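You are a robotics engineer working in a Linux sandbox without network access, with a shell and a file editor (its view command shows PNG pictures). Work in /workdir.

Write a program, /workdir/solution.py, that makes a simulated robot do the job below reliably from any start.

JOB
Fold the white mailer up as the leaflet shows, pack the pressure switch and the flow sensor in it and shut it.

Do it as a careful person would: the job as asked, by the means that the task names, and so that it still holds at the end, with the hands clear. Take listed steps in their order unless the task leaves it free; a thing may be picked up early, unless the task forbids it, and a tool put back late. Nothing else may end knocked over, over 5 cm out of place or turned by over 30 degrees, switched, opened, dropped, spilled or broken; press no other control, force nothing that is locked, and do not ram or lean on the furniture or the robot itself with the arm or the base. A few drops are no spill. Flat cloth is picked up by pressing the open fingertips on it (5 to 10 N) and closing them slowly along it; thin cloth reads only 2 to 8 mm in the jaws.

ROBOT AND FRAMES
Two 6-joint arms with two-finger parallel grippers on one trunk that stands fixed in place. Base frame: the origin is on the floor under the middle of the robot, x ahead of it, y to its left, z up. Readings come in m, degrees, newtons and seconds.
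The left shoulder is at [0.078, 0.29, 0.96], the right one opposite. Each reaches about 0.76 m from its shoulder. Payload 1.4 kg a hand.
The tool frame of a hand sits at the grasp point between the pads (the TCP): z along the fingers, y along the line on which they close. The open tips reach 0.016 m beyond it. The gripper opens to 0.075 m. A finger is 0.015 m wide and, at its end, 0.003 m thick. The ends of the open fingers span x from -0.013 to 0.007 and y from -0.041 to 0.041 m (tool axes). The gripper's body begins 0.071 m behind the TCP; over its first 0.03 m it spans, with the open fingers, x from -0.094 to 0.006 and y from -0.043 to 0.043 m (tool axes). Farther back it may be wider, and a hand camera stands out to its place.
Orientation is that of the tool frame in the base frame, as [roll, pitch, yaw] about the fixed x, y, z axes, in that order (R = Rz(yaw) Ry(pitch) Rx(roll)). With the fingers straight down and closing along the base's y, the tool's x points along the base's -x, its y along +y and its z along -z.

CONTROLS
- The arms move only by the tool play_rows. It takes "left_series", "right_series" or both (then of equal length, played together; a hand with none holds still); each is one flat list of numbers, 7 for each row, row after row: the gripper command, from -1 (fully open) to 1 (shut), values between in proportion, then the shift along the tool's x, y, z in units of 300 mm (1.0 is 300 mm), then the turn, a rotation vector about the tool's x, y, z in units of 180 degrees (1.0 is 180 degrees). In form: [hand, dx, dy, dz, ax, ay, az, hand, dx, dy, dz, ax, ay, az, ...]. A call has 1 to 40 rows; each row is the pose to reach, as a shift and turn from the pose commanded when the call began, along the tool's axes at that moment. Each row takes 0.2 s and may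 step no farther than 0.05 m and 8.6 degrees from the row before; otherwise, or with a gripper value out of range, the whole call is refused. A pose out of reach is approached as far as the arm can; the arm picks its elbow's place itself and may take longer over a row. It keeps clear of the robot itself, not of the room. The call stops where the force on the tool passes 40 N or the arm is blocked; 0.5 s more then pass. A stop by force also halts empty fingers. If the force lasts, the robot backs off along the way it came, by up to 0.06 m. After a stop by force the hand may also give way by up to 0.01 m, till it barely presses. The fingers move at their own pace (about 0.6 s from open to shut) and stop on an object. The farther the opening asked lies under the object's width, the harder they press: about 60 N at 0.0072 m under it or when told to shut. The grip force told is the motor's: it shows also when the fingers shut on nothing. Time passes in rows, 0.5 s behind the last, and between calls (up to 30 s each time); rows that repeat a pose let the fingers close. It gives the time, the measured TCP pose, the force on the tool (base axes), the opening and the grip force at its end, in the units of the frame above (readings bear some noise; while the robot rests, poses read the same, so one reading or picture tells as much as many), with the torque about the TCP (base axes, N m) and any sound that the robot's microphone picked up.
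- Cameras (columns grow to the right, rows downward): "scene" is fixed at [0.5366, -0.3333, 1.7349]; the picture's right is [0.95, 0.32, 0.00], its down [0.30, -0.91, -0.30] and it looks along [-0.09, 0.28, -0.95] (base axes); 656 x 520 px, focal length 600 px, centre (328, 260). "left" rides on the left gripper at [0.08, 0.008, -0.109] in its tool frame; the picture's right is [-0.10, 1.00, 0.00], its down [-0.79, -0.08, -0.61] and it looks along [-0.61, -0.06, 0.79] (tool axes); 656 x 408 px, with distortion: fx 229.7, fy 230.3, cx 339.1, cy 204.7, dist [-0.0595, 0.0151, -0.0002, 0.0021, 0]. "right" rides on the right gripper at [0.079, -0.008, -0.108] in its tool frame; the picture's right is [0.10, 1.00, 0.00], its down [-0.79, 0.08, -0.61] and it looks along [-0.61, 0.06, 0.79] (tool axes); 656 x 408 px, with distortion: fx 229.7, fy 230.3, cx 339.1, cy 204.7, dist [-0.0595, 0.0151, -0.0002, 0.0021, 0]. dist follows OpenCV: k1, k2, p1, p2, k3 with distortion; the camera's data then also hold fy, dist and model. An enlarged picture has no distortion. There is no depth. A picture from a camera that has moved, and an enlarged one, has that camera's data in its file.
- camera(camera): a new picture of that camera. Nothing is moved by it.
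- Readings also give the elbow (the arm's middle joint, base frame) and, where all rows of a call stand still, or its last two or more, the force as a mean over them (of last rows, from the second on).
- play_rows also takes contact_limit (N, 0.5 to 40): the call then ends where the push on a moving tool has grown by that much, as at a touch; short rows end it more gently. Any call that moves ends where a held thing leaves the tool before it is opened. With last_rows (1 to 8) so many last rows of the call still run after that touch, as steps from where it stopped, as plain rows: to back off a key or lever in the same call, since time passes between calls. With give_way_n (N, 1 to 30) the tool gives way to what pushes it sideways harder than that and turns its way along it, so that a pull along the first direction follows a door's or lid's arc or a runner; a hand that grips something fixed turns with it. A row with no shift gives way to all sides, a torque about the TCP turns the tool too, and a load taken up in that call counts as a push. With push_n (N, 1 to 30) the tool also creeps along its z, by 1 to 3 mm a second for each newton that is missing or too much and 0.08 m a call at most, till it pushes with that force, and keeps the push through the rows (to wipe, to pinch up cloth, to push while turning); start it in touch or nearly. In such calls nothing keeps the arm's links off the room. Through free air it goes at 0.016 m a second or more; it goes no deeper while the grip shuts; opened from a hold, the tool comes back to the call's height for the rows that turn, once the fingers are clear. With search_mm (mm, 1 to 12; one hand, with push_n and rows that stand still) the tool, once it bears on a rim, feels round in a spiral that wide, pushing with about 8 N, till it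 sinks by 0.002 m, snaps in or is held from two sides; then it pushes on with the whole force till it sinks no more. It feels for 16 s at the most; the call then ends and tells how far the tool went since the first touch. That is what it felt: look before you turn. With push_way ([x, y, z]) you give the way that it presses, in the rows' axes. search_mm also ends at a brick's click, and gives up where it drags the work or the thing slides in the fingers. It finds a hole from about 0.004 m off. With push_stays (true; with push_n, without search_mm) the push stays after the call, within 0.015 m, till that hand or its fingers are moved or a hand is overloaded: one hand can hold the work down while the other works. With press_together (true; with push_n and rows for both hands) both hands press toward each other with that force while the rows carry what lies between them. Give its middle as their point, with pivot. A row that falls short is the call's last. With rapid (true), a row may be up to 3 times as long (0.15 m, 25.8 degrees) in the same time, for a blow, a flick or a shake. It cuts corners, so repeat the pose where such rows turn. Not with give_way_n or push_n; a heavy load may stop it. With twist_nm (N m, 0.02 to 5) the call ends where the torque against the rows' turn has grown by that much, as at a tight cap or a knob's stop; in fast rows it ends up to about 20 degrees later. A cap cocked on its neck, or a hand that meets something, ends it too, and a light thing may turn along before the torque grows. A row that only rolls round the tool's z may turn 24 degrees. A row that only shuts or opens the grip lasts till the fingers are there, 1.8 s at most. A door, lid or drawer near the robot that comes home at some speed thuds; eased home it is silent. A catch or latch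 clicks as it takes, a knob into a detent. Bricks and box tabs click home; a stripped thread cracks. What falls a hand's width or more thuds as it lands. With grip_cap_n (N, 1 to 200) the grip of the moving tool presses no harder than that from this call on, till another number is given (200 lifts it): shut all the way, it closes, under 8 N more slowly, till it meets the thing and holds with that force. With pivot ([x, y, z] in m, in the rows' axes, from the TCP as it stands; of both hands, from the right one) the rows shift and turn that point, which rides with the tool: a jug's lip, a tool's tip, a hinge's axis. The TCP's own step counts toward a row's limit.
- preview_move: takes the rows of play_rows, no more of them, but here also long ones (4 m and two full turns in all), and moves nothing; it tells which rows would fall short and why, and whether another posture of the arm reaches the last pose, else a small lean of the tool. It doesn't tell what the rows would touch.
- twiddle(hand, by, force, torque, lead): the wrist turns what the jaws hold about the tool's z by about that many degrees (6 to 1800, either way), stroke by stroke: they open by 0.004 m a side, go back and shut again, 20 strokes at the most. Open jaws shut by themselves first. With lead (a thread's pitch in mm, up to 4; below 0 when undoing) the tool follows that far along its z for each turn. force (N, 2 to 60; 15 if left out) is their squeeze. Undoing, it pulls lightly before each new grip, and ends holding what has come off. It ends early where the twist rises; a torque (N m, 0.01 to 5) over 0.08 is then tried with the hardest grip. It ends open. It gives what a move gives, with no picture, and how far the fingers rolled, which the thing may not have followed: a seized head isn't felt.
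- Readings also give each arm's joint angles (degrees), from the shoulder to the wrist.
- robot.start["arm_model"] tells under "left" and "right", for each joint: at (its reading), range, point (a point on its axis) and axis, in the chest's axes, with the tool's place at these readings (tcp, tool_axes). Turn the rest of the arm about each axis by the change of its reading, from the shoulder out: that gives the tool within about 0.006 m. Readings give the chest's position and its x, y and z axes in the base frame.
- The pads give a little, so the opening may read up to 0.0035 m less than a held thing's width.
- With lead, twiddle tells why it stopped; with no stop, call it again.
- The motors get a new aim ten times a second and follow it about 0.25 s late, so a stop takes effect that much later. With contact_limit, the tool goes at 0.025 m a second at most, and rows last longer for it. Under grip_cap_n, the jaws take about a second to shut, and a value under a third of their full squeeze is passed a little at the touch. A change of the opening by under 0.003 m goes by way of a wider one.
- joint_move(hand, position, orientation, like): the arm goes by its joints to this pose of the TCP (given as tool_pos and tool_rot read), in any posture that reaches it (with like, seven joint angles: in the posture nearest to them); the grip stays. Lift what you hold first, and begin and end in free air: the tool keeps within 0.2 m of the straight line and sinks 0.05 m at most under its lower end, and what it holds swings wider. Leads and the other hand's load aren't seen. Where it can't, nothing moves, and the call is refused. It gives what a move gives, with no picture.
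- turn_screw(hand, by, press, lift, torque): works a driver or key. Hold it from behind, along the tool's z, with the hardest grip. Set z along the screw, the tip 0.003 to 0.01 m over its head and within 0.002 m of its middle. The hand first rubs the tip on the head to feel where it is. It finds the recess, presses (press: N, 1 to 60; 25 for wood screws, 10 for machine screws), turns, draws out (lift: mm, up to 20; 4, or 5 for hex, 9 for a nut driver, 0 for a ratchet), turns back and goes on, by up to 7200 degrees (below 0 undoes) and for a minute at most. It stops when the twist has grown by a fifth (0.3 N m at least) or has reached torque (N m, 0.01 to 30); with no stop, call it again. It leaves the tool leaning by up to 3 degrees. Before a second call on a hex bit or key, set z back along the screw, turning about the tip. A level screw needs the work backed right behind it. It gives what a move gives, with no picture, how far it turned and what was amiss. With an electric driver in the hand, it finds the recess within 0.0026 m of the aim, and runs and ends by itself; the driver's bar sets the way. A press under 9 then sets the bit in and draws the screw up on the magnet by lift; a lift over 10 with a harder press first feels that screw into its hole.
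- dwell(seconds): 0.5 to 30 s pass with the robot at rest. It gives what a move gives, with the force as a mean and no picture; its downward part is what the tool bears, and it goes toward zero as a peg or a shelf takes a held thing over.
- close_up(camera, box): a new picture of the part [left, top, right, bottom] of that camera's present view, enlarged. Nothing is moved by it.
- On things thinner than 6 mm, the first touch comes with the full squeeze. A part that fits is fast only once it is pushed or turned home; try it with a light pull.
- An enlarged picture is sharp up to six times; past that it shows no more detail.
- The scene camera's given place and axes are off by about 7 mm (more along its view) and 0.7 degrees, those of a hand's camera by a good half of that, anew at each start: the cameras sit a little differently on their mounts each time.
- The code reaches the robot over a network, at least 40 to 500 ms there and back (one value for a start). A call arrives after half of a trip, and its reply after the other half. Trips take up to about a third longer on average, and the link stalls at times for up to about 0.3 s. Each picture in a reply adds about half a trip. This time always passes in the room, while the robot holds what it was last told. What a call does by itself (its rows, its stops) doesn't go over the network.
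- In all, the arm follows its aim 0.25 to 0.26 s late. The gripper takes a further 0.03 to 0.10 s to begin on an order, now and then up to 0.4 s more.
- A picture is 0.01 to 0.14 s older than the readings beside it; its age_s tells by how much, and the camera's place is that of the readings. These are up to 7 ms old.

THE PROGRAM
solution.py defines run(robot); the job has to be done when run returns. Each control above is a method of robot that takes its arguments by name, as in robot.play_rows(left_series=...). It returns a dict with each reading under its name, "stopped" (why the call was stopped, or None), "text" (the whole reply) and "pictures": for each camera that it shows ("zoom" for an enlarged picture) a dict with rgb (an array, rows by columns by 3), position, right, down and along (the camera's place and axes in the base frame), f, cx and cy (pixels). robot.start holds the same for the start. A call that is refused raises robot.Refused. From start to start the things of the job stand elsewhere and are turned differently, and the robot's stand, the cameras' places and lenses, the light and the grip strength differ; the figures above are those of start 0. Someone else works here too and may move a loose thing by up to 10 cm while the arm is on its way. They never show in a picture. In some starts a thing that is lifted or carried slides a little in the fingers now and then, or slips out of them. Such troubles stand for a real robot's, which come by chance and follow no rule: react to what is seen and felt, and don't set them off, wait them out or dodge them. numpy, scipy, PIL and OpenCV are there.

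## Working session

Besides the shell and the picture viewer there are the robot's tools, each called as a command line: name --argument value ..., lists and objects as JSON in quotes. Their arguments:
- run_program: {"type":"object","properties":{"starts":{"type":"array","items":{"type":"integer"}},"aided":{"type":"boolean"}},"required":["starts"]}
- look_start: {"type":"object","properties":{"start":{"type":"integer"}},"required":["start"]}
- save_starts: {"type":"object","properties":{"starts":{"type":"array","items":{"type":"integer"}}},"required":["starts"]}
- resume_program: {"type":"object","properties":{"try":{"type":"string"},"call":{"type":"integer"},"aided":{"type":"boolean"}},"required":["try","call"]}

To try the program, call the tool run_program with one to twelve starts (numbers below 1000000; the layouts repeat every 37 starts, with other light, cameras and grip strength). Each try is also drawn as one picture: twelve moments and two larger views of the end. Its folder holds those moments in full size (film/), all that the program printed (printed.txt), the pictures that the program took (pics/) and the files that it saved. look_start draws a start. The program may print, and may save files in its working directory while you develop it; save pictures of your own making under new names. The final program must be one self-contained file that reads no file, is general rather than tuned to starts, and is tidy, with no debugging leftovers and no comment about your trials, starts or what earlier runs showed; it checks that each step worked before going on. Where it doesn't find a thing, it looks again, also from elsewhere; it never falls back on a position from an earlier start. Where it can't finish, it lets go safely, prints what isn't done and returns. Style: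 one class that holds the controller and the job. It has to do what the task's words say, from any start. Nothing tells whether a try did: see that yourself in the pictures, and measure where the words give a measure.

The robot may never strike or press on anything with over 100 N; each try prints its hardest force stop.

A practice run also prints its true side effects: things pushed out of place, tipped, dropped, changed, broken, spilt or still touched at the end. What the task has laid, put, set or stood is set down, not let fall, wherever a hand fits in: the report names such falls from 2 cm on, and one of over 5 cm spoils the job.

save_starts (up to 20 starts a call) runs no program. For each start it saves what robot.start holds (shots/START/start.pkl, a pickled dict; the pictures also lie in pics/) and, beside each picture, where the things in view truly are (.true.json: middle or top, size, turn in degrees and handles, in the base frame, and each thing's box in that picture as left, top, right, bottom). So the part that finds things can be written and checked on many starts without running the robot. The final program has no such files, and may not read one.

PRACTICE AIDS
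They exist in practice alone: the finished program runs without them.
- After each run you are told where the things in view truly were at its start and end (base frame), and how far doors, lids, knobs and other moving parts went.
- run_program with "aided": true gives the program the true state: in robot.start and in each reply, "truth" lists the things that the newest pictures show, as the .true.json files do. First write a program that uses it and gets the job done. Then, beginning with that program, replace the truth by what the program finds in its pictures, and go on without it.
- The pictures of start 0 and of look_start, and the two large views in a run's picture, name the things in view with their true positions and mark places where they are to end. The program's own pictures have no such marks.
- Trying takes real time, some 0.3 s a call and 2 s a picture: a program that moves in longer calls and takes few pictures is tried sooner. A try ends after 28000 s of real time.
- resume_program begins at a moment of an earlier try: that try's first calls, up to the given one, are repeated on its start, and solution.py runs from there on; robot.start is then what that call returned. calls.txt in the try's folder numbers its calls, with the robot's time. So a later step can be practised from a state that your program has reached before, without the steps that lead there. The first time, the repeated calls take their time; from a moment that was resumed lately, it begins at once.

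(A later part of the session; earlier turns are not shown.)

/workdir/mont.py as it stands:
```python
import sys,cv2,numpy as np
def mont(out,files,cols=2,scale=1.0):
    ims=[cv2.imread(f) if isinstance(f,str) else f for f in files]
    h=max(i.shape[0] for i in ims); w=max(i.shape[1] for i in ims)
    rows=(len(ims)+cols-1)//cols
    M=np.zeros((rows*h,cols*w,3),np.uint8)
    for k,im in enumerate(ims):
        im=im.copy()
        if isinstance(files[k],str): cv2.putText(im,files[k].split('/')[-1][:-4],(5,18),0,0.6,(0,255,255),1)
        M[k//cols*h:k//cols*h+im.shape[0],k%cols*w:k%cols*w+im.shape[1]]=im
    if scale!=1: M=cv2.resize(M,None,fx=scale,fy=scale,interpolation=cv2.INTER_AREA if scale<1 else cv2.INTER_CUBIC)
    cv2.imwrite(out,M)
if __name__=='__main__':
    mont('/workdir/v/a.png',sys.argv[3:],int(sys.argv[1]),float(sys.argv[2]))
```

```bash
cd /workdir; ls; ls src dev exp; wc -l src/* dev/*; cat src/a_geo.py
```

```text
ana.py
cal1.py
cal2.py
cal3.py
cal4.py
cal5.py
chk.py
clr.py
dev
dry.py
exp
fmap.py
g1.py
geo0.py
lay.py
mk.py
mont.py
ovl.py
pics
reach.py
rect.py
runs
shots
show.sh
solution.py
src
st1.py
start0
t1.py
v
dev:
tools.py

exp:
a_geo_old.py
box0.py
e1.py
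e10.py
e11.py
e12.py
e13.py
e14.py
e15.py
e16.py
e17.py
e18.py
e19.py
e2.py
e20.py
e21.py
e22_lidclose.py
e3.py
e4.py
e5.py
e6.py
e7.py
e8.py
e9.py
lib0.py
lib1.py
vis0.py

src:
a_geo.py
b_vis.py
  332 src/a_geo.py
  160 src/b_vis.py
   22 dev/tools.py
  514 total
"""Folds the white mailer, packs the pressure switch and the flow sensor in it and shuts it.

Lengths are in mm and angles in degrees. The world frame is the robot's base frame raised to the bench top.
The mailer's frame lies on the bench under the middle of its floor: u to its right, v toward its lid, z up.
"""
import itertools
from collections import namedtuple

import cv2
import numpy as np
from scipy.ndimage import gaussian_filter1d, map_coordinates
from scipy.optimize import least_squares
from scipy.spatial import cKDTree
from scipy.spatial.transform import Rotation

inv, norm = np.linalg.inv, np.linalg.norm
X, Y, Z = np.eye(3)
LEFT, RIGHT = -1, 1
HANDS = {LEFT: "left", RIGHT: "right"}


# ---------------------------------------------------------------- poses

def cos(degrees):
    return np.cos(np.radians(degrees))


def sin(degrees):
    return np.sin(np.radians(degrees))


def atan(y, x):
    return np.degrees(np.arctan2(y, x))


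def wrap(degrees):
    return (degrees + 180) % 360 - 180


def unit(v):
    v = np.asarray(v, float)
    return v / np.maximum(norm(v, axis=-1, keepdims=True), 1e-12)


def pose(position=(0, 0, 0), rotation=np.eye(3)):
    position, rotation = np.asarray(position), np.asarray(rotation)
    out = np.zeros(np.broadcast_shapes(position.shape[:-1], rotation.shape[:-2]) + (4, 4))
    out[..., :3, :3], out[..., :3, 3], out[..., 3, 3] = rotation, position, 1
    return out


def turn(axis, degrees, about=(0, 0, 0)):
    """The motion that turns round an axis through a point; degrees may be an array."""
    a, b, c = axis
    cross = np.array([[0, -c, b], [c, 0, -a], [-b, a, 0]])
    degrees = np.asarray(degrees, float)[..., None, None]
    rotation = np.eye(3) + sin(degrees) * cross + (1 - cos(degrees)) * (cross @ cross)
    return pose(about - rotation @ about, rotation)


def lying(x, y, yaw):
    return pose((x, y, 0)) @ turn(Z, yaw)


def yaw_of(frame):
    return atan(frame[1, 0], frame[0, 0])


def nudge(six):
    """A small motion from three shifts and a rotation vector."""
    return pose(six[:3], Rotation.from_rotvec(six[3:6], degrees=True).as_matrix())


def carry(frame, points):
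    """Points given in a frame (or in each of a stack of frames), in the frame's parent."""
    points = np.asarray(points, float)
    if points.ndim == 1:
        return frame[..., :3, :3] @ points + frame[..., :3, 3]
    return points @ np.swapaxes(frame[..., :3, :3], -1, -2) + frame[..., None, :3, 3]


def aim(tip, along, camera_side):
    """The hand's pose with its fingertips at a point, its fingers along a direction and its camera to one side."""
    z = unit(along)
    x = unit(camera_side - z * (z @ camera_side))
    return pose(tip, np.column_stack([x, np.cross(z, x), z]))


def leaning(heading, lean):
    """The direction that leans from straight down toward a heading."""
    return np.array([cos(heading) * sin(lean), sin(heading) * sin(lean), -cos(lean)])


def apart(a, b):
    """Distance and angle between poses."""
    trace = (a[..., :3, :3] * b[..., :3, :3]).sum((-1, -2))
    return norm(a[..., :3, 3] - b[..., :3, 3], axis=-1), np.degrees(np.arccos(np.clip((trace - 1) / 2, -1, 1)))


def between(a, b, shares):
    shares = np.asarray(shares)[:, None]
    twist = Rotation.from_matrix(a[:3, :3].T @ b[:3, :3]).as_rotvec()
    return pose(a[:3, 3] + shares * (b[:3, 3] - a[:3, 3]), a[:3, :3] @ Rotation.from_rotvec(shares * twist).as_matrix())


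# ---------------------------------------------------------------- the arms
# A hand's pose is that of its tool frame moved out to the fingertips.

BENCH = 740.0
TIP = 16.0
JAWS = 75.0
SHOULDER_X, SHOULDER_Y, SHOULDER_Z = 60.0, 300.0, 960.0 - BENCH
UPPER_ARM, FOREARM, FOREARM_RISE, WRIST, PALM, PALM_OFFSET = 264.0, 245.0, 60.0, 74.0, 166.3 + TIP, 43.9
JOINT_RANGE = np.array([[-148, 173], [-88, 118], [2, 175], [-88, 88], [2, 178], [-118, 118]], float)
JOINT_ZERO = np.array([0, 0, 90, 0, 90, 0], float)
JOINT_STIFFNESS = np.array([330, 330, 330, 15, 16, 11]) * 1e3 * np.pi / 180
PARKED = np.array([-25, -15, 125, 60, 90, 0], float)


def chain(side, joints):
    """The hand's pose, and a point and the direction of each joint's axis, for one or many sets of joint angles."""
    top = SHOULDER_Z + UPPER_ARM + FOREARM_RISE
    points = np.array([[0, 0, SHOULDER_Z], [20, 0, SHOULDER_Z], [20, 0, SHOULDER_Z + UPPER_ARM], [20 + FOREARM, 0, top],
                       [20 + FOREARM + WRIST, 0, top], [55 + FOREARM + WRIST, 0, top]]) + (SHOULDER_X, -side * SHOULDER_Y, 0)
    axes = np.array([side * Z, Y, Y, Y, -side * Z, side * X])
    link, moved_points, moved_axes = np.eye(4), [], []
    for point, axis, angle in zip(points, axes, np.moveaxis(joints - JOINT_ZERO, -1, 0)):
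        link = link @ turn(axis, angle, point)
        moved_points.append(carry(link, point))
        moved_axes.append(link[..., :3, :3] @ axis)
    hand = link @ pose(points[4] + (PALM, 0, -PALM_OFFSET), np.column_stack([-Z, Y, X]))
    return hand, np.stack(moved_points, -2), np.stack(moved_axes, -2)


def solve(side, hand):
    """Joint angles for one or many poses of the hand. Out of reach, the elbow's angle falls below its range."""
    wrist = carry(hand, (-PALM_OFFSET, 0, -PALM)) - (SHOULDER_X, -side * SHOULDER_Y, SHOULDER_Z)
    pan = atan(wrist[..., 1], wrist[..., 0])
    local = turn(Z, -pan) @ hand
    pitch = atan(-local[..., 2, 2], local[..., 0, 2])
    swing = np.degrees(np.arcsin(np.clip(local[..., 1, 2], -1, 1)))
    roll = atan(local[..., 1, 0], local[..., 1, 1])
    out = norm(wrist[..., :2], axis=-1) - 20 - WRIST * cos(pitch)
    up = wrist[..., 2] + WRIST * sin(pitch)
    lower = np.hypot(FOREARM, FOREARM_RISE)
    stretch = (out ** 2 + up ** 2 - UPPER_ARM ** 2 - lower ** 2) / (2 * UPPER_ARM * lower)
    bend = np.degrees(np.arccos(np.clip(stretch, -1, 1)))
    shoulder = atan(out, up) - atan(lower * sin(bend), UPPER_ARM + lower * cos(bend))
    elbow = bend + atan(FOREARM_RISE, FOREARM)
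    return np.stack([side * pan, shoulder, np.where(stretch < 1, elbow, 100 * (1 - stretch)),
                     pitch - shoulder - elbow + 90, 90 - side * swing, side * roll], -1)


# What the readings don't tell of an arm: six joint offsets, its camera's seat (shift, turn) and its shoulder's shift.
FAULT_SPREAD = np.array([.3, .3, .3, 3, 3, 3, 3, 3, 3, .3, .3, .3, 15, 15, 15])
SHOULDER_PITCH = 1.2


def sag(side, joints):
    """How far the joints stand beyond their readings under the weight of the wrist and the hand."""
    hand, points, axes = chain(side, joints)
    masses = np.stack([points[..., 4, :], points[..., 5, :], carry(hand, (-44, 0, -111))], -2)
    levers = np.einsum("m,...jmi->...ji", (0.47, 0.4, 0.7), masses[..., None, :, :] - points[..., None, :])
    moments = (np.cross(levers, -9.81e-3 * Z) * axes).sum(-1)
    return moments * (0, 0, 0, 0.48, 1.25, 0) + (0, SHOULDER_PITCH, 0, 0, 0, 0)


def shoulder_seat(faults):
    return pose(faults[12:]) @ turn(Y, -SHOULDER_PITCH, (SHOULDER_X, 0, SHOULDER_Z - 41))


def true_hand(side, joints, faults):
    """Where the hand is when its joints read so."""
    return shoulder_seat(faults) @ chain(side, joints + faults[:6] + sag(side, joints))[0]


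def true_joints(side, hand, faults):
    """What the joints read when the hand is there."""
    joints = solve(side, inv(shoulder_seat(faults)) @ hand) - faults[:6]
    return joints - sag(side, joints - sag(side, joints))


def strain(side, joints, pushes):
    """How far the soft joints must be led on for the fingertips to exert these forces and moments (N, N mm)."""
    hand, points, axes = chain(side, joints)
    levers = np.concatenate([np.cross(axes, hand[..., None, :3, 3] - points), axes], -1)
    return (levers @ pushes[..., None])[..., 0] / JOINT_STIFFNESS


def beads(a, b, radius, count):
    return np.column_stack([np.linspace(a, b, count), np.full(count, radius)])


FINGER_BALLS = np.vstack([[(0, 0, -5, 7), (-4, 0, -16, 10), (-6, 0, -29, 12), (-8, 3, -45, 15), (-10, 9, -62, 17), (-10, 13, -78, 17)],
                          beads((-20, 0, -36), (-84, 4, -74), 12, 5), beads((-32, 6, -66), (-58, 6, -78), 16, 2)])
PALM_BALLS = np.vstack([beads((x, -33, -95), (x, 33, -95), 12, 5) for x in (-86, -65, -44, -24, -4)]
                       + [beads((-44, 0, -126), (-44, 0, -186), 30, 4), beads((-20, 0, -142), (70, 0, -142), 8, 7),
                          [(86, 0, -138, 20)]])
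FINGERS = 2 * len(FINGER_BALLS)
BALL_RADII = np.r_[FINGER_BALLS[:, 3], FINGER_BALLS[:, 3], PALM_BALLS[:, 3], [30] * 6, [35] * 10, [40] * 4]


def hull(side, joints, opening=0):
    """Middles of the balls (of BALL_RADII) that stand for an arm's bulk; the fingers come first."""
    hand, points, axes = chain(side, joints)
    shoulder, elbow, wrist, swivel = (points[..., i, :] for i in (1, 2, 3, 4))
    motor, across = -side * axes[..., 4, :], axes[..., 3, :]
    rods = ((swivel + 30 * motor, swivel + 75 * motor, 3), (swivel + 50 * motor, wrist, 3),
            (wrist - 15 * across, wrist + 15 * across, 2), (wrist, elbow, 8), ((shoulder + elbow) / 2, elbow, 4))
    finger = FINGER_BALLS[:, :3] + np.asarray(opening)[..., None, None] / 2 * Y
    return np.concatenate([carry(hand, part) for part in (finger, finger * (1, -1, 1), PALM_BALLS[:, :3])]
                          + [np.linspace(a, b, n, axis=-2) for a, b, n in rods], -2)


def joint_room(joints):
    """Degrees left to the nearest end of a joint's range; a nearly straight elbow counts as an end."""
    return np.minimum(joints - JOINT_RANGE[:, 0] - (0, 0, 22, 0, 10, 0), JOINT_RANGE[:, 1] - joints - (0, 0, 10, 0, 10, 0))


def trunk_room(balls):
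    """Clearance of an arm's balls from the robot's shoulder beam."""
    ahead = np.maximum(balls[..., 0] - 160, 0)
    beyond = np.maximum(np.abs(balls[..., 2] + BENCH - 820.5) - 35.5, 0)
    return (np.hypot(ahead, beyond) - BALL_RADII).min(-1)


# ---------------------------------------------------------------- the mailer
# A shape is a dict: where the floor lies (the keys of PLACE) and each panel's angle at its crease. What is left out is 0.

Panel = namedtuple("Panel", "parent hinge axis outline")
CARD = 3.0


def cut_panels():
    """The blank as it lies flat. Panels that come in pairs are named (kind, side)."""
    def both(half):
        return half + [(-u, v) for u, v in half[::-1] if u]

    ear = [(80, 54.7), (123, 54.7), (126.8, 58.8), (126.8, 88.6), (102, 103.2), (80, 104.8)]
    cut = {"floor": (None, (0, 0), X, both([(83.3, -51.5), (83.3, 51.5)])),
           "front": ("floor", (0, -51.5), -X, both([(0, -95.6), (5.5, -97), (9.3, -101), (10.9, -106.6), (80, -106.6), (80, -51.5)])),
           "back": ("floor", (0, 51.5), X, both([(80, 51.5), (80, 106.6)])),
           "lid": ("back", (0, 106.6), X, both([(72.1, 106.6), (72.1, 206.1)])),
           "tuck": ("lid", (0, 206.1), X, both([(67, 206.1), (67, 235), (65.5, 242.3), (61.3, 248.5), (55, 252.7), (48, 254.2)]))}
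    for side in HANDS:
        pairs = {"front ear": ("front", [(u, -v) for u, v in ear[::-1]]),
                 "back ear": ("back", ear),
                 "outer": ("floor", [(83.3, -51.5), (88, -53.1), (138.4, -53.1), (138.4, 53.1), (88, 53.1), (83.3, 51.5)]),
                 "top": (("outer", side), [(138.4, -49), (145.1, -48.7), (145.1, 48.7), (138.4, 49)]),
                 "inner": (("top", side), [(145.1, -48.7), (197.3, -45.8), (197.3, -9.8), (200.3, -7.8), (200.3, 7.8),
                                           (197.3, 9.8), (197.3, 45.8), (145.1, 48.7)]),
                 "wing": ("lid", [(72.1, 108.8), (79, 110), (87, 114), (95, 120.5), (103, 129.5), (110, 139.5),
                                  (117.3, 151.3), (117.3, 183.3), (72.1, 199)])}
        for kind, (parent, outline) in pairs.items():
            cut[kind, side] = (parent, (side * outline[0][0], 0), -side * Y, [(side * u, v) for u, v in outline][::side])
    return {name: Panel(parent, np.r_[hinge, CARD / 2], axis, np.column_stack([outline, np.full(len(outline), CARD / 2)]))
            for name, (parent, hinge, axis, outline) in cut.items()}


PANELS = cut_panels()
NAMES = list(PANELS)
PLACE = ("x", "y", "yaw", "z", "tip", "roll")


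def folded(name, shape):
    """The motion that takes a panel from the flat blank to where the creases' angles put it."""
    panel = PANELS[name]
    if panel.parent is None:
        return np.eye(4)
    return folded(panel.parent, shape) @ turn(panel.axis, shape.get(name, 0), panel.hinge)


def tipped(degrees):
    """The mailer raised at its back, resting on its front crease."""
    return turn(X, degrees, (0, -51.5, 0))


def floor_frame(shape):
    x, y, yaw, z, tip, roll = (shape.get(key, 0) for key in PLACE)
    return pose(z * Z) @ lying(x, y, yaw) @ tipped(tip) @ turn(Y, roll)


def panel_frames(shape):
    frames = {"floor": floor_frame(shape)}
    for name in NAMES[1:]:
        parent, hinge, axis, _ = PANELS[name]
        frames[name] = frames[parent] @ turn(axis, shape[name], hinge) if shape.get(name) else frames[parent]
    return np.array(list(frames.values()))


def on_panels(frames, panels, points, is_point=1):
    """Points (or directions) of the flat blank, each moved with the panel of that number."""
    return np.einsum("nij,nj->ni", frames[panels, :3, :3], points) + is_point * frames[panels, :3, 3]


def panel_chart():
    chart = np.full((2400, 2400), -1, np.int16)
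    for number, panel in enumerate(PANELS.values()):
        cv2.fillPoly(chart, [np.round(panel.outline[:, 1::-1] * 4 + 1200).astype(np.int32)], number)
    return chart


PANEL_CHART = panel_chart()


def panel_at(points):
    """The number of the panel at points of the flat blank, or -1."""
    cells = np.clip(points[..., :2] * 4 + 1200.5, 0, 2399).astype(int)
    return PANEL_CHART[cells[..., 0], cells[..., 1]]


def rim_samples(step=5.0):
    """Points along all cuts and creases: place, outward direction, panel, and the panel beyond the crease or -1."""
    samples = []
    for number, panel in enumerate(PANELS.values()):
        for a, b in zip(panel.outline, np.roll(panel.outline, -1, 0)):
            count, outward = int(round(norm(b - a) / step)), np.cross(unit(b - a), Z)
            for point in a + np.outer(np.arange(count) + 0.5, b - a) / count:
                beyond = panel_at(point + 0.6 * outward)
                if beyond < number:
                    samples.append((point, outward, number, beyond))
    return [np.array(column) for column in zip(*samples)]


RIM, RIM_OUTWARD, RIM_PANEL, RIM_BEYOND = rim_samples()
SHEET = np.array([p for p in itertools.product(np.arange(-196, 200, 8.), np.arange(-104, 254, 8.), [CARD / 2])
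                  if panel_at(np.array(p)) >= 0])


def card_points(shape):
    """Points all over the mailer."""
    return on_panels(panel_frames(shape), np.r_[RIM_PANEL, panel_at(SHEET)], np.vstack([RIM, SHEET]))
```

```bash
cd /workdir; cat src/b_vis.py; cat dev/tools.py; cat t1.py
```

```text
# ---------------------------------------------------------------- seeing the mailer

View = namedtuple("View", "rgb tone lens pose balls")
Edges = namedtuple("Edges", "panel flat pixel across along polarity")
Sight = namedtuple("Sight", "shape views agreement count doubt information")


def camera_pose(picture):
    axes = np.column_stack([picture[key] for key in ("right", "down", "along")])
    return pose(1e3 * np.array(picture["position"]) - BENCH * Z, Rotation.from_matrix(axes).as_matrix())


def make_view(picture, camera, balls):
    """A picture with its camera's true pose and the balls (x, y, z, radius) of the arms that may hide things in it."""
    rgb = np.asarray(picture["rgb"], np.uint8)
    tone = np.log(cv2.GaussianBlur(cv2.cvtColor(rgb.astype(np.float32), cv2.COLOR_RGB2GRAY), (0, 0), 0.8) + 20)
    lens = (picture["f"], picture.get("fy", picture["f"]), picture["cx"] - 0.5, picture["cy"] - 0.5, *picture.get("dist", [0] * 5))
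    return View(rgb, tone, lens, camera, balls)


def pixels(view, points):
    """Where points show in a view; what is behind the camera falls far outside the picture."""
    fx, fy, cx, cy, k1, k2, p1, p2, k3 = view.lens
    local = carry(inv(view.pose), points)
    x, y = np.moveaxis(np.clip(local[..., :2] / np.maximum(local[..., 2:], 1), -3, 3), -1, 0)
    r = x * x + y * y
    gain = 1 + r * (k1 + r * (k2 + r * k3))
    seen = np.stack([fx * (x * gain + 2 * p1 * x * y + p2 * (r + 2 * x * x)) + cx,
                     fy * (y * gain + 2 * p2 * x * y + p1 * (r + 2 * y * y)) + cy], -1)
    return np.where(((local[..., 2] > 15) & (r < 5))[..., None], seen, -1e4)


def sample(image, at, outside=np.nan):
    return cv2.remap(image, at.astype(np.float32), None, cv2.INTER_LINEAR, borderValue=[outside] * 3)


def in_sight(view, points):
    """Which points lie in the picture and are not hidden by an arm."""
    at = pixels(view, points)
    rays, balls = points - view.pose[:3, 3], view.balls[:, :3] - view.pose[:3, 3]
    depth = unit(rays) @ balls.T
    hidden = ((balls ** 2).sum(1) - depth ** 2 < (1.15 * view.balls[:, 3]) ** 2) & (depth > 0) & (depth < norm(rays, axis=-1)[..., None])
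    return (at > 4).all(-1) & (at < np.array(view.tone.shape[::-1]) - 5).all(-1) & ~hidden.any(-1)


def visible_edges(view, shape):
    """The mailer's edges as a view would show them. Polarity: 1 if it darkens across the edge, -1 if it brightens, else 0."""
    frames, eye = panel_frames(shape), view.pose[:3, 3]
    middle, outward = on_panels(frames, RIM_PANEL, RIM), on_panels(frames, RIM_PANEL, RIM_OUTWARD, 0)
    face = frames[RIM_PANEL, :3, 2]
    along, ray = np.cross(face, outward), unit(eye - middle)
    face = face * np.sign((face * ray).sum(1, keepdims=True))
    aside = unit(np.cross(along, ray))
    aside *= np.sign((aside * outward).sum(1, keepdims=True))
    cut_width = -CARD * (face * aside).sum(1) * view.lens[0] / norm(eye - middle, axis=1)
    onward = on_panels(frames, RIM_BEYOND, RIM_OUTWARD, 0)
    bisector = unit(onward - outward)
    crease = np.where((onward * aside).sum(1, keepdims=True) < 0, aside, 1.2 * bisector * np.sign((bisector * ray).sum(1, keepdims=True)))
    is_cut = RIM_BEYOND < 0
    kinds = ((is_cut, face, 1 * ((cut_width > 0.7) | (middle[:, 2] < 12) & (face[:, 2] > 0.9))),
             (is_cut & (cut_width > 2.5) & (middle[:, 2] > 12), -face, -1 * is_cut),
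             (~is_cut & ((onward * outward).sum(1) < 0.85), crease, 0 * is_cut))
    index = np.concatenate([np.flatnonzero(chosen) for chosen, _, _ in kinds])
    points = middle[index] + CARD / 2 * np.concatenate([offset[chosen] for chosen, offset, _ in kinds])
    polarity = np.concatenate([signs[chosen] for chosen, _, signs in kinds])

    back = inv(frames)
    near, far = carry(back, points + 2 * ray[index]), carry(back, eye)[:, None]
    numbers, covered = np.arange(len(NAMES))[:, None], False
    for level in (0, CARD):
        share = (level - near[..., 2]) / (far[..., 2] - near[..., 2] + 1e-9)
        covered = covered | (share > 0) & (share < 1) & (panel_at(near + share[..., None] * (far - near)) == numbers)
    covered &= (numbers != RIM_PANEL[index]) & (numbers != RIM_BEYOND[index])
    keep = in_sight(view, points) & ~covered.any(0) & (np.abs((along * ray).sum(1))[index] < 0.95)
    index, points = index[keep], points[keep]
    at = pixels(view, points)
    step = pixels(view, points + along[index]) - at
    across = unit(step[:, ::-1] * (1, -1))
    across *= np.sign((across * (pixels(view, points + aside[index]) - at)).sum(1, keepdims=True))
    return Edges(RIM_PANEL[index], on_panels(back, RIM_PANEL[index], points), at, across, step, polarity[keep])


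def edge_peaks(view, edges, offsets):
    """For each edge and each offset across it (evenly spaced, in pixels): how clearly the picture has such an edge there."""
    if not len(edges.panel):
        return np.zeros((0, len(offsets)), np.float32)
    line = edges.pixel[:, None] + offsets[:, None] * edges.across[:, None]
    tone = np.mean([sample(view.tone, line + k * edges.along[:, None]) for k in (-2, -1, 0, 1, 2)], 0)
    fall = -np.nan_to_num(np.gradient(tone, offsets[1] - offsets[0], axis=1))
    fall = np.where(edges.polarity[:, None] == 0, np.abs(fall), fall * edges.polarity[:, None])
    before, after = np.roll(fall, 1, 1), np.roll(fall, -1, 1)
    strength = np.clip((fall - 0.005) / 0.015, 0, 1) * (0.7 + np.minimum(3 * fall, 0.3)) * (fall >= before) * (fall > after)
    shift = strength * np.clip(0.5 * (after - before) / np.maximum(2 * fall - before - after, 1e-9), -0.5, 0.5)
    return (strength - np.abs(shift) + np.roll(np.maximum(shift, 0), 1, 1) + np.roll(np.maximum(-shift, 0), -1, 1)).astype(np.float32)


def matches(views, shape, slack=2.0):
    """For every edge that the views would show of a shape: how well they bear it out (0 to 1), and its panel."""
    edges = [visible_edges(view, shape) for view in views]
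    offsets = np.arange(-slack - 1, slack + 1.1, 0.5)
    found = np.concatenate([edge_peaks(view, e, offsets)[:, 2:-2].sum(1) for view, e in zip(views, edges)])
    return np.minimum(found, 1), np.concatenate([e.panel for e in edges])


def best_change(peaks, offsets, slopes, so_far, tries, blurs):
    """The change of the unknowns (in units of their spread) that brings most edges onto peaks, sought from many tries."""
    rows, unknowns = np.arange(len(slopes)), slopes.shape[1]
    products = (slopes[:, :, None] * slopes[:, None, :]).reshape(-1, unknowns ** 2)
    step = offsets[1] - offsets[0]
    for blur in blurs:
        mass, moment = (gaussian_filter1d(p, blur / step, axis=1, mode="constant") * 2.5 * blur / step for p in (peaks, peaks * offsets))
        for _ in range(4):
            cells = np.clip((tries @ slopes.T - offsets[0]) / step + 0.5, 0, len(offsets) - 1).astype(int)
            near = mass[rows, cells]
            weight = 0.2 / (near + 0.25) / blur ** 2
            information = ((weight * near) @ products).reshape(-1, unknowns, unknowns) + np.eye(unknowns)
            tries = np.linalg.solve(information, ((weight * moment[rows, cells]) @ slopes - so_far)[..., None])[..., 0]
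        merit = 0.2 * np.log1p(np.minimum(near, 1) / 0.25).sum(1) - 0.5 * ((tries + so_far) ** 2).sum(1)
        order = np.argsort(-merit)[:len(tries) // 2 + 1]
        tries, information = tries[order], information[order]
    return tries[0], information[0]


def fit(views, shape, spread):
    """Moves and bends a shape, within the spread given for each unknown, till its edges lie on those in the views.

    The first view's camera is taken as it is; the others may shift and turn a little.
    """
    keys, shape, views = list(spread), dict(shape), list(views)
    play = np.array([2, 2, 2, 0.4, 0.4, 0.4])
    so_far = np.zeros(len(keys) + 6 * (len(views) - 1))
    chance = np.random.default_rng(0)

    def swayed(view, six):
        centre = floor_frame(shape)
        return view._replace(pose=centre @ nudge(six * play) @ inv(centre) @ view.pose)

    for scatter, count, offsets, blurs in ((1, 160, np.arange(-90., 91), (8, 4, 2, 1.3)), (0.5, 60, np.arange(-40., 41), (3, 1.5, 1)),
                                           (0, 1, np.arange(-6, 6.1, 0.5), (1.2, 0.7))):
        moved = [panel_frames({**shape, key: shape.get(key, 0) + 0.01 * spread[key]}) for key in keys]
        peaks, slopes = [], []
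        for number, view in enumerate(views):
            edges = visible_edges(view, shape)
            points = on_panels(panel_frames(shape), edges.panel, edges.flat)
            shifted = [pixels(view, on_panels(frames, edges.panel, edges.flat)) for frames in moved]
            shifted += [pixels(swayed(view, 0.01 * six), points) if other == number else edges.pixel
                        for other in range(1, len(views)) for six in np.eye(6)]
            slopes.append(100 * ((np.array(shifted) - edges.pixel) * edges.across).sum(-1).T)
            peaks.append(edge_peaks(view, edges, offsets))
        tries = chance.normal(size=(count, len(so_far))) * scatter * np.linspace(0, 1.5, count)[:, None] ** 0.5
        change, information = best_change(np.vstack(peaks), offsets, np.vstack(slopes), so_far, tries, blurs)
        so_far += change
        shape.update({key: shape.get(key, 0) + spread[key] * c for key, c in zip(keys, change)})
        views[1:] = [swayed(view, six) for view, six in zip(views[1:], change[len(keys):].reshape(-1, 6))]
    scale = np.array(list(spread.values()))
    covariance = inv(information)[:len(keys), :len(keys)] * np.outer(scale, scale)
    found = matches(views, shape)[0]
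    return Sight(shape, views, found.sum() / (len(found) + 10), found.sum(), dict(zip(keys, np.sqrt(np.diag(covariance)))), inv(covariance))
import glob,json,pickle,sys,time,os
for _f in sorted(glob.glob('/workdir/src/*.py')): exec(compile(open(_f).read(),_f,'exec'))
np.set_printoptions(precision=1,suppress=True,linewidth=220)
sys.path.insert(0,'/workdir')
from mont import mont
TRUE={'front':'front wall','back':'back wall','lid':'lid','tuck':'tuck flap'}
for _s,_n in HANDS.items(): TRUE.update({('front ear',_s):_n+' front ear',('back ear',_s):_n+' back ear',('outer',_s):_n+' outer wall',('top',_s):_n+' wall top',('inner',_s):_n+' inner wall',('wing',_s):_n+' lid wing'})
def short(k): return k if isinstance(k,str) else {'front ear':'fe','back ear':'be','outer':'out','inner':'in'}.get(k[0],k[0])+'LR'[k[1]>0]
def fmt(d,p=0): return ' '.join(f'{short(k)}={v:.{p}f}' for k,v in d.items())
def load(f):
    p=json.load(open(f[:-3]+'json')); p['rgb']=cv2.imread(f)[:,:,::-1].copy(); return p
def read_pose(r,s): return pose(1e3*np.array(r[HANDS[s]+'_tool_pos'])-BENCH*Z,Rotation.from_euler('xyz',r[HANDS[s]+'_tool_rot'],degrees=True).as_matrix())@pose(TIP*Z)
def arm_balls(r,faults):
    return np.vstack([np.c_[hull(s,solve(s,true_hand(s,solve(s,read_pose(r,s)),faults[s])),r[HANDS[s]+'_opening']*1e3),BALL_RADII] for s in HANDS])
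def draw(view,shape,k=1,balls=False):
    im=cv2.resize(view.rgb[:,:,::-1],None,fx=k,fy=k); e=visible_edges(view,shape); m=matches([view],shape)[0]
    for p,a in zip(e.pixel,m): cv2.circle(im,tuple((((p+.5)*k-.5)*16).astype(int)),16,(0,255,0) if a>.4 else (0,0,255),-1,16,4)
    if balls:
        for b in view.balls:
            d=b[:3]-view.pose[:3,3]; A=aim(b[:3],d,np.array([.3,.5,.7])); t=np.arange(0,360,20); P=pixels(view,carry(A,np.c_[cos(t),sin(t),0*t]*b[3]))
            if P.min()>-5e3: cv2.polylines(im,[(P*k).astype('i4')],True,(255,200,0),1)
    return im
exec(open('/workdir/dev/tools.py').read())
D=pickle.load(open('v/cals.pkl','rb'))[14]; faults={s:D['cal'][n] for s,n in HANDS.items()}
out=[]; ang={}
for run in '038 039 043 046 047 048 049 051 052 055 058 059 061'.split():
    R=f'runs/{run}_start14'; L=pickle.load(open(R+'/log.pkl','rb')); P=[f for f in sorted(glob.glob(R+'/pics/*.png'))]
    C=[l for l in L if l['kind'][:3] in('cam','zoo')]; P=P[len(P)-len(C):]; k=0
    for l in L:
        th={t['name']:t for t in l['reply'].get('truth') or []}
        ang.update({k_:th['white mailer '+n]['now'] for k_,n in TRUE.items() if 'white mailer '+n in th})
        if 'white mailer' in th: m=th['white mailer']; ang.update(x=m['centre'][0]*1e3,y=m['centre'][1]*1e3,yaw=m['yaw'],tip=m['tilt'] if run=='039' else 0)
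        if l['kind'][:3] in('cam','zoo'):
            f=P[k]; k+=1; p=load(f); cam=l['kind'].split('_')[1]; r=l['last']; T=camera_pose(p); B=arm_balls(r,faults)
            if cam!='scene':
                s=-1 if cam=='left' else 1; H=read_pose(r,s); T=true_hand(s,solve(s,H),faults[s])@inv(H)@T@nudge(faults[s][6:12])
            B=B[norm(B[:,:3]-T[:3,3],axis=1)>50]
            out.append((f,cam,make_view(p,T,B),dict(ang)))
pickle.dump([(f,c,tuple(v),a) for f,c,v,a in out],open('/tmp/views.pkl','wb')); print(len(out),[(i,f[5:8],c[0]) for i,(f,c,v,a) in enumerate(out)])
```

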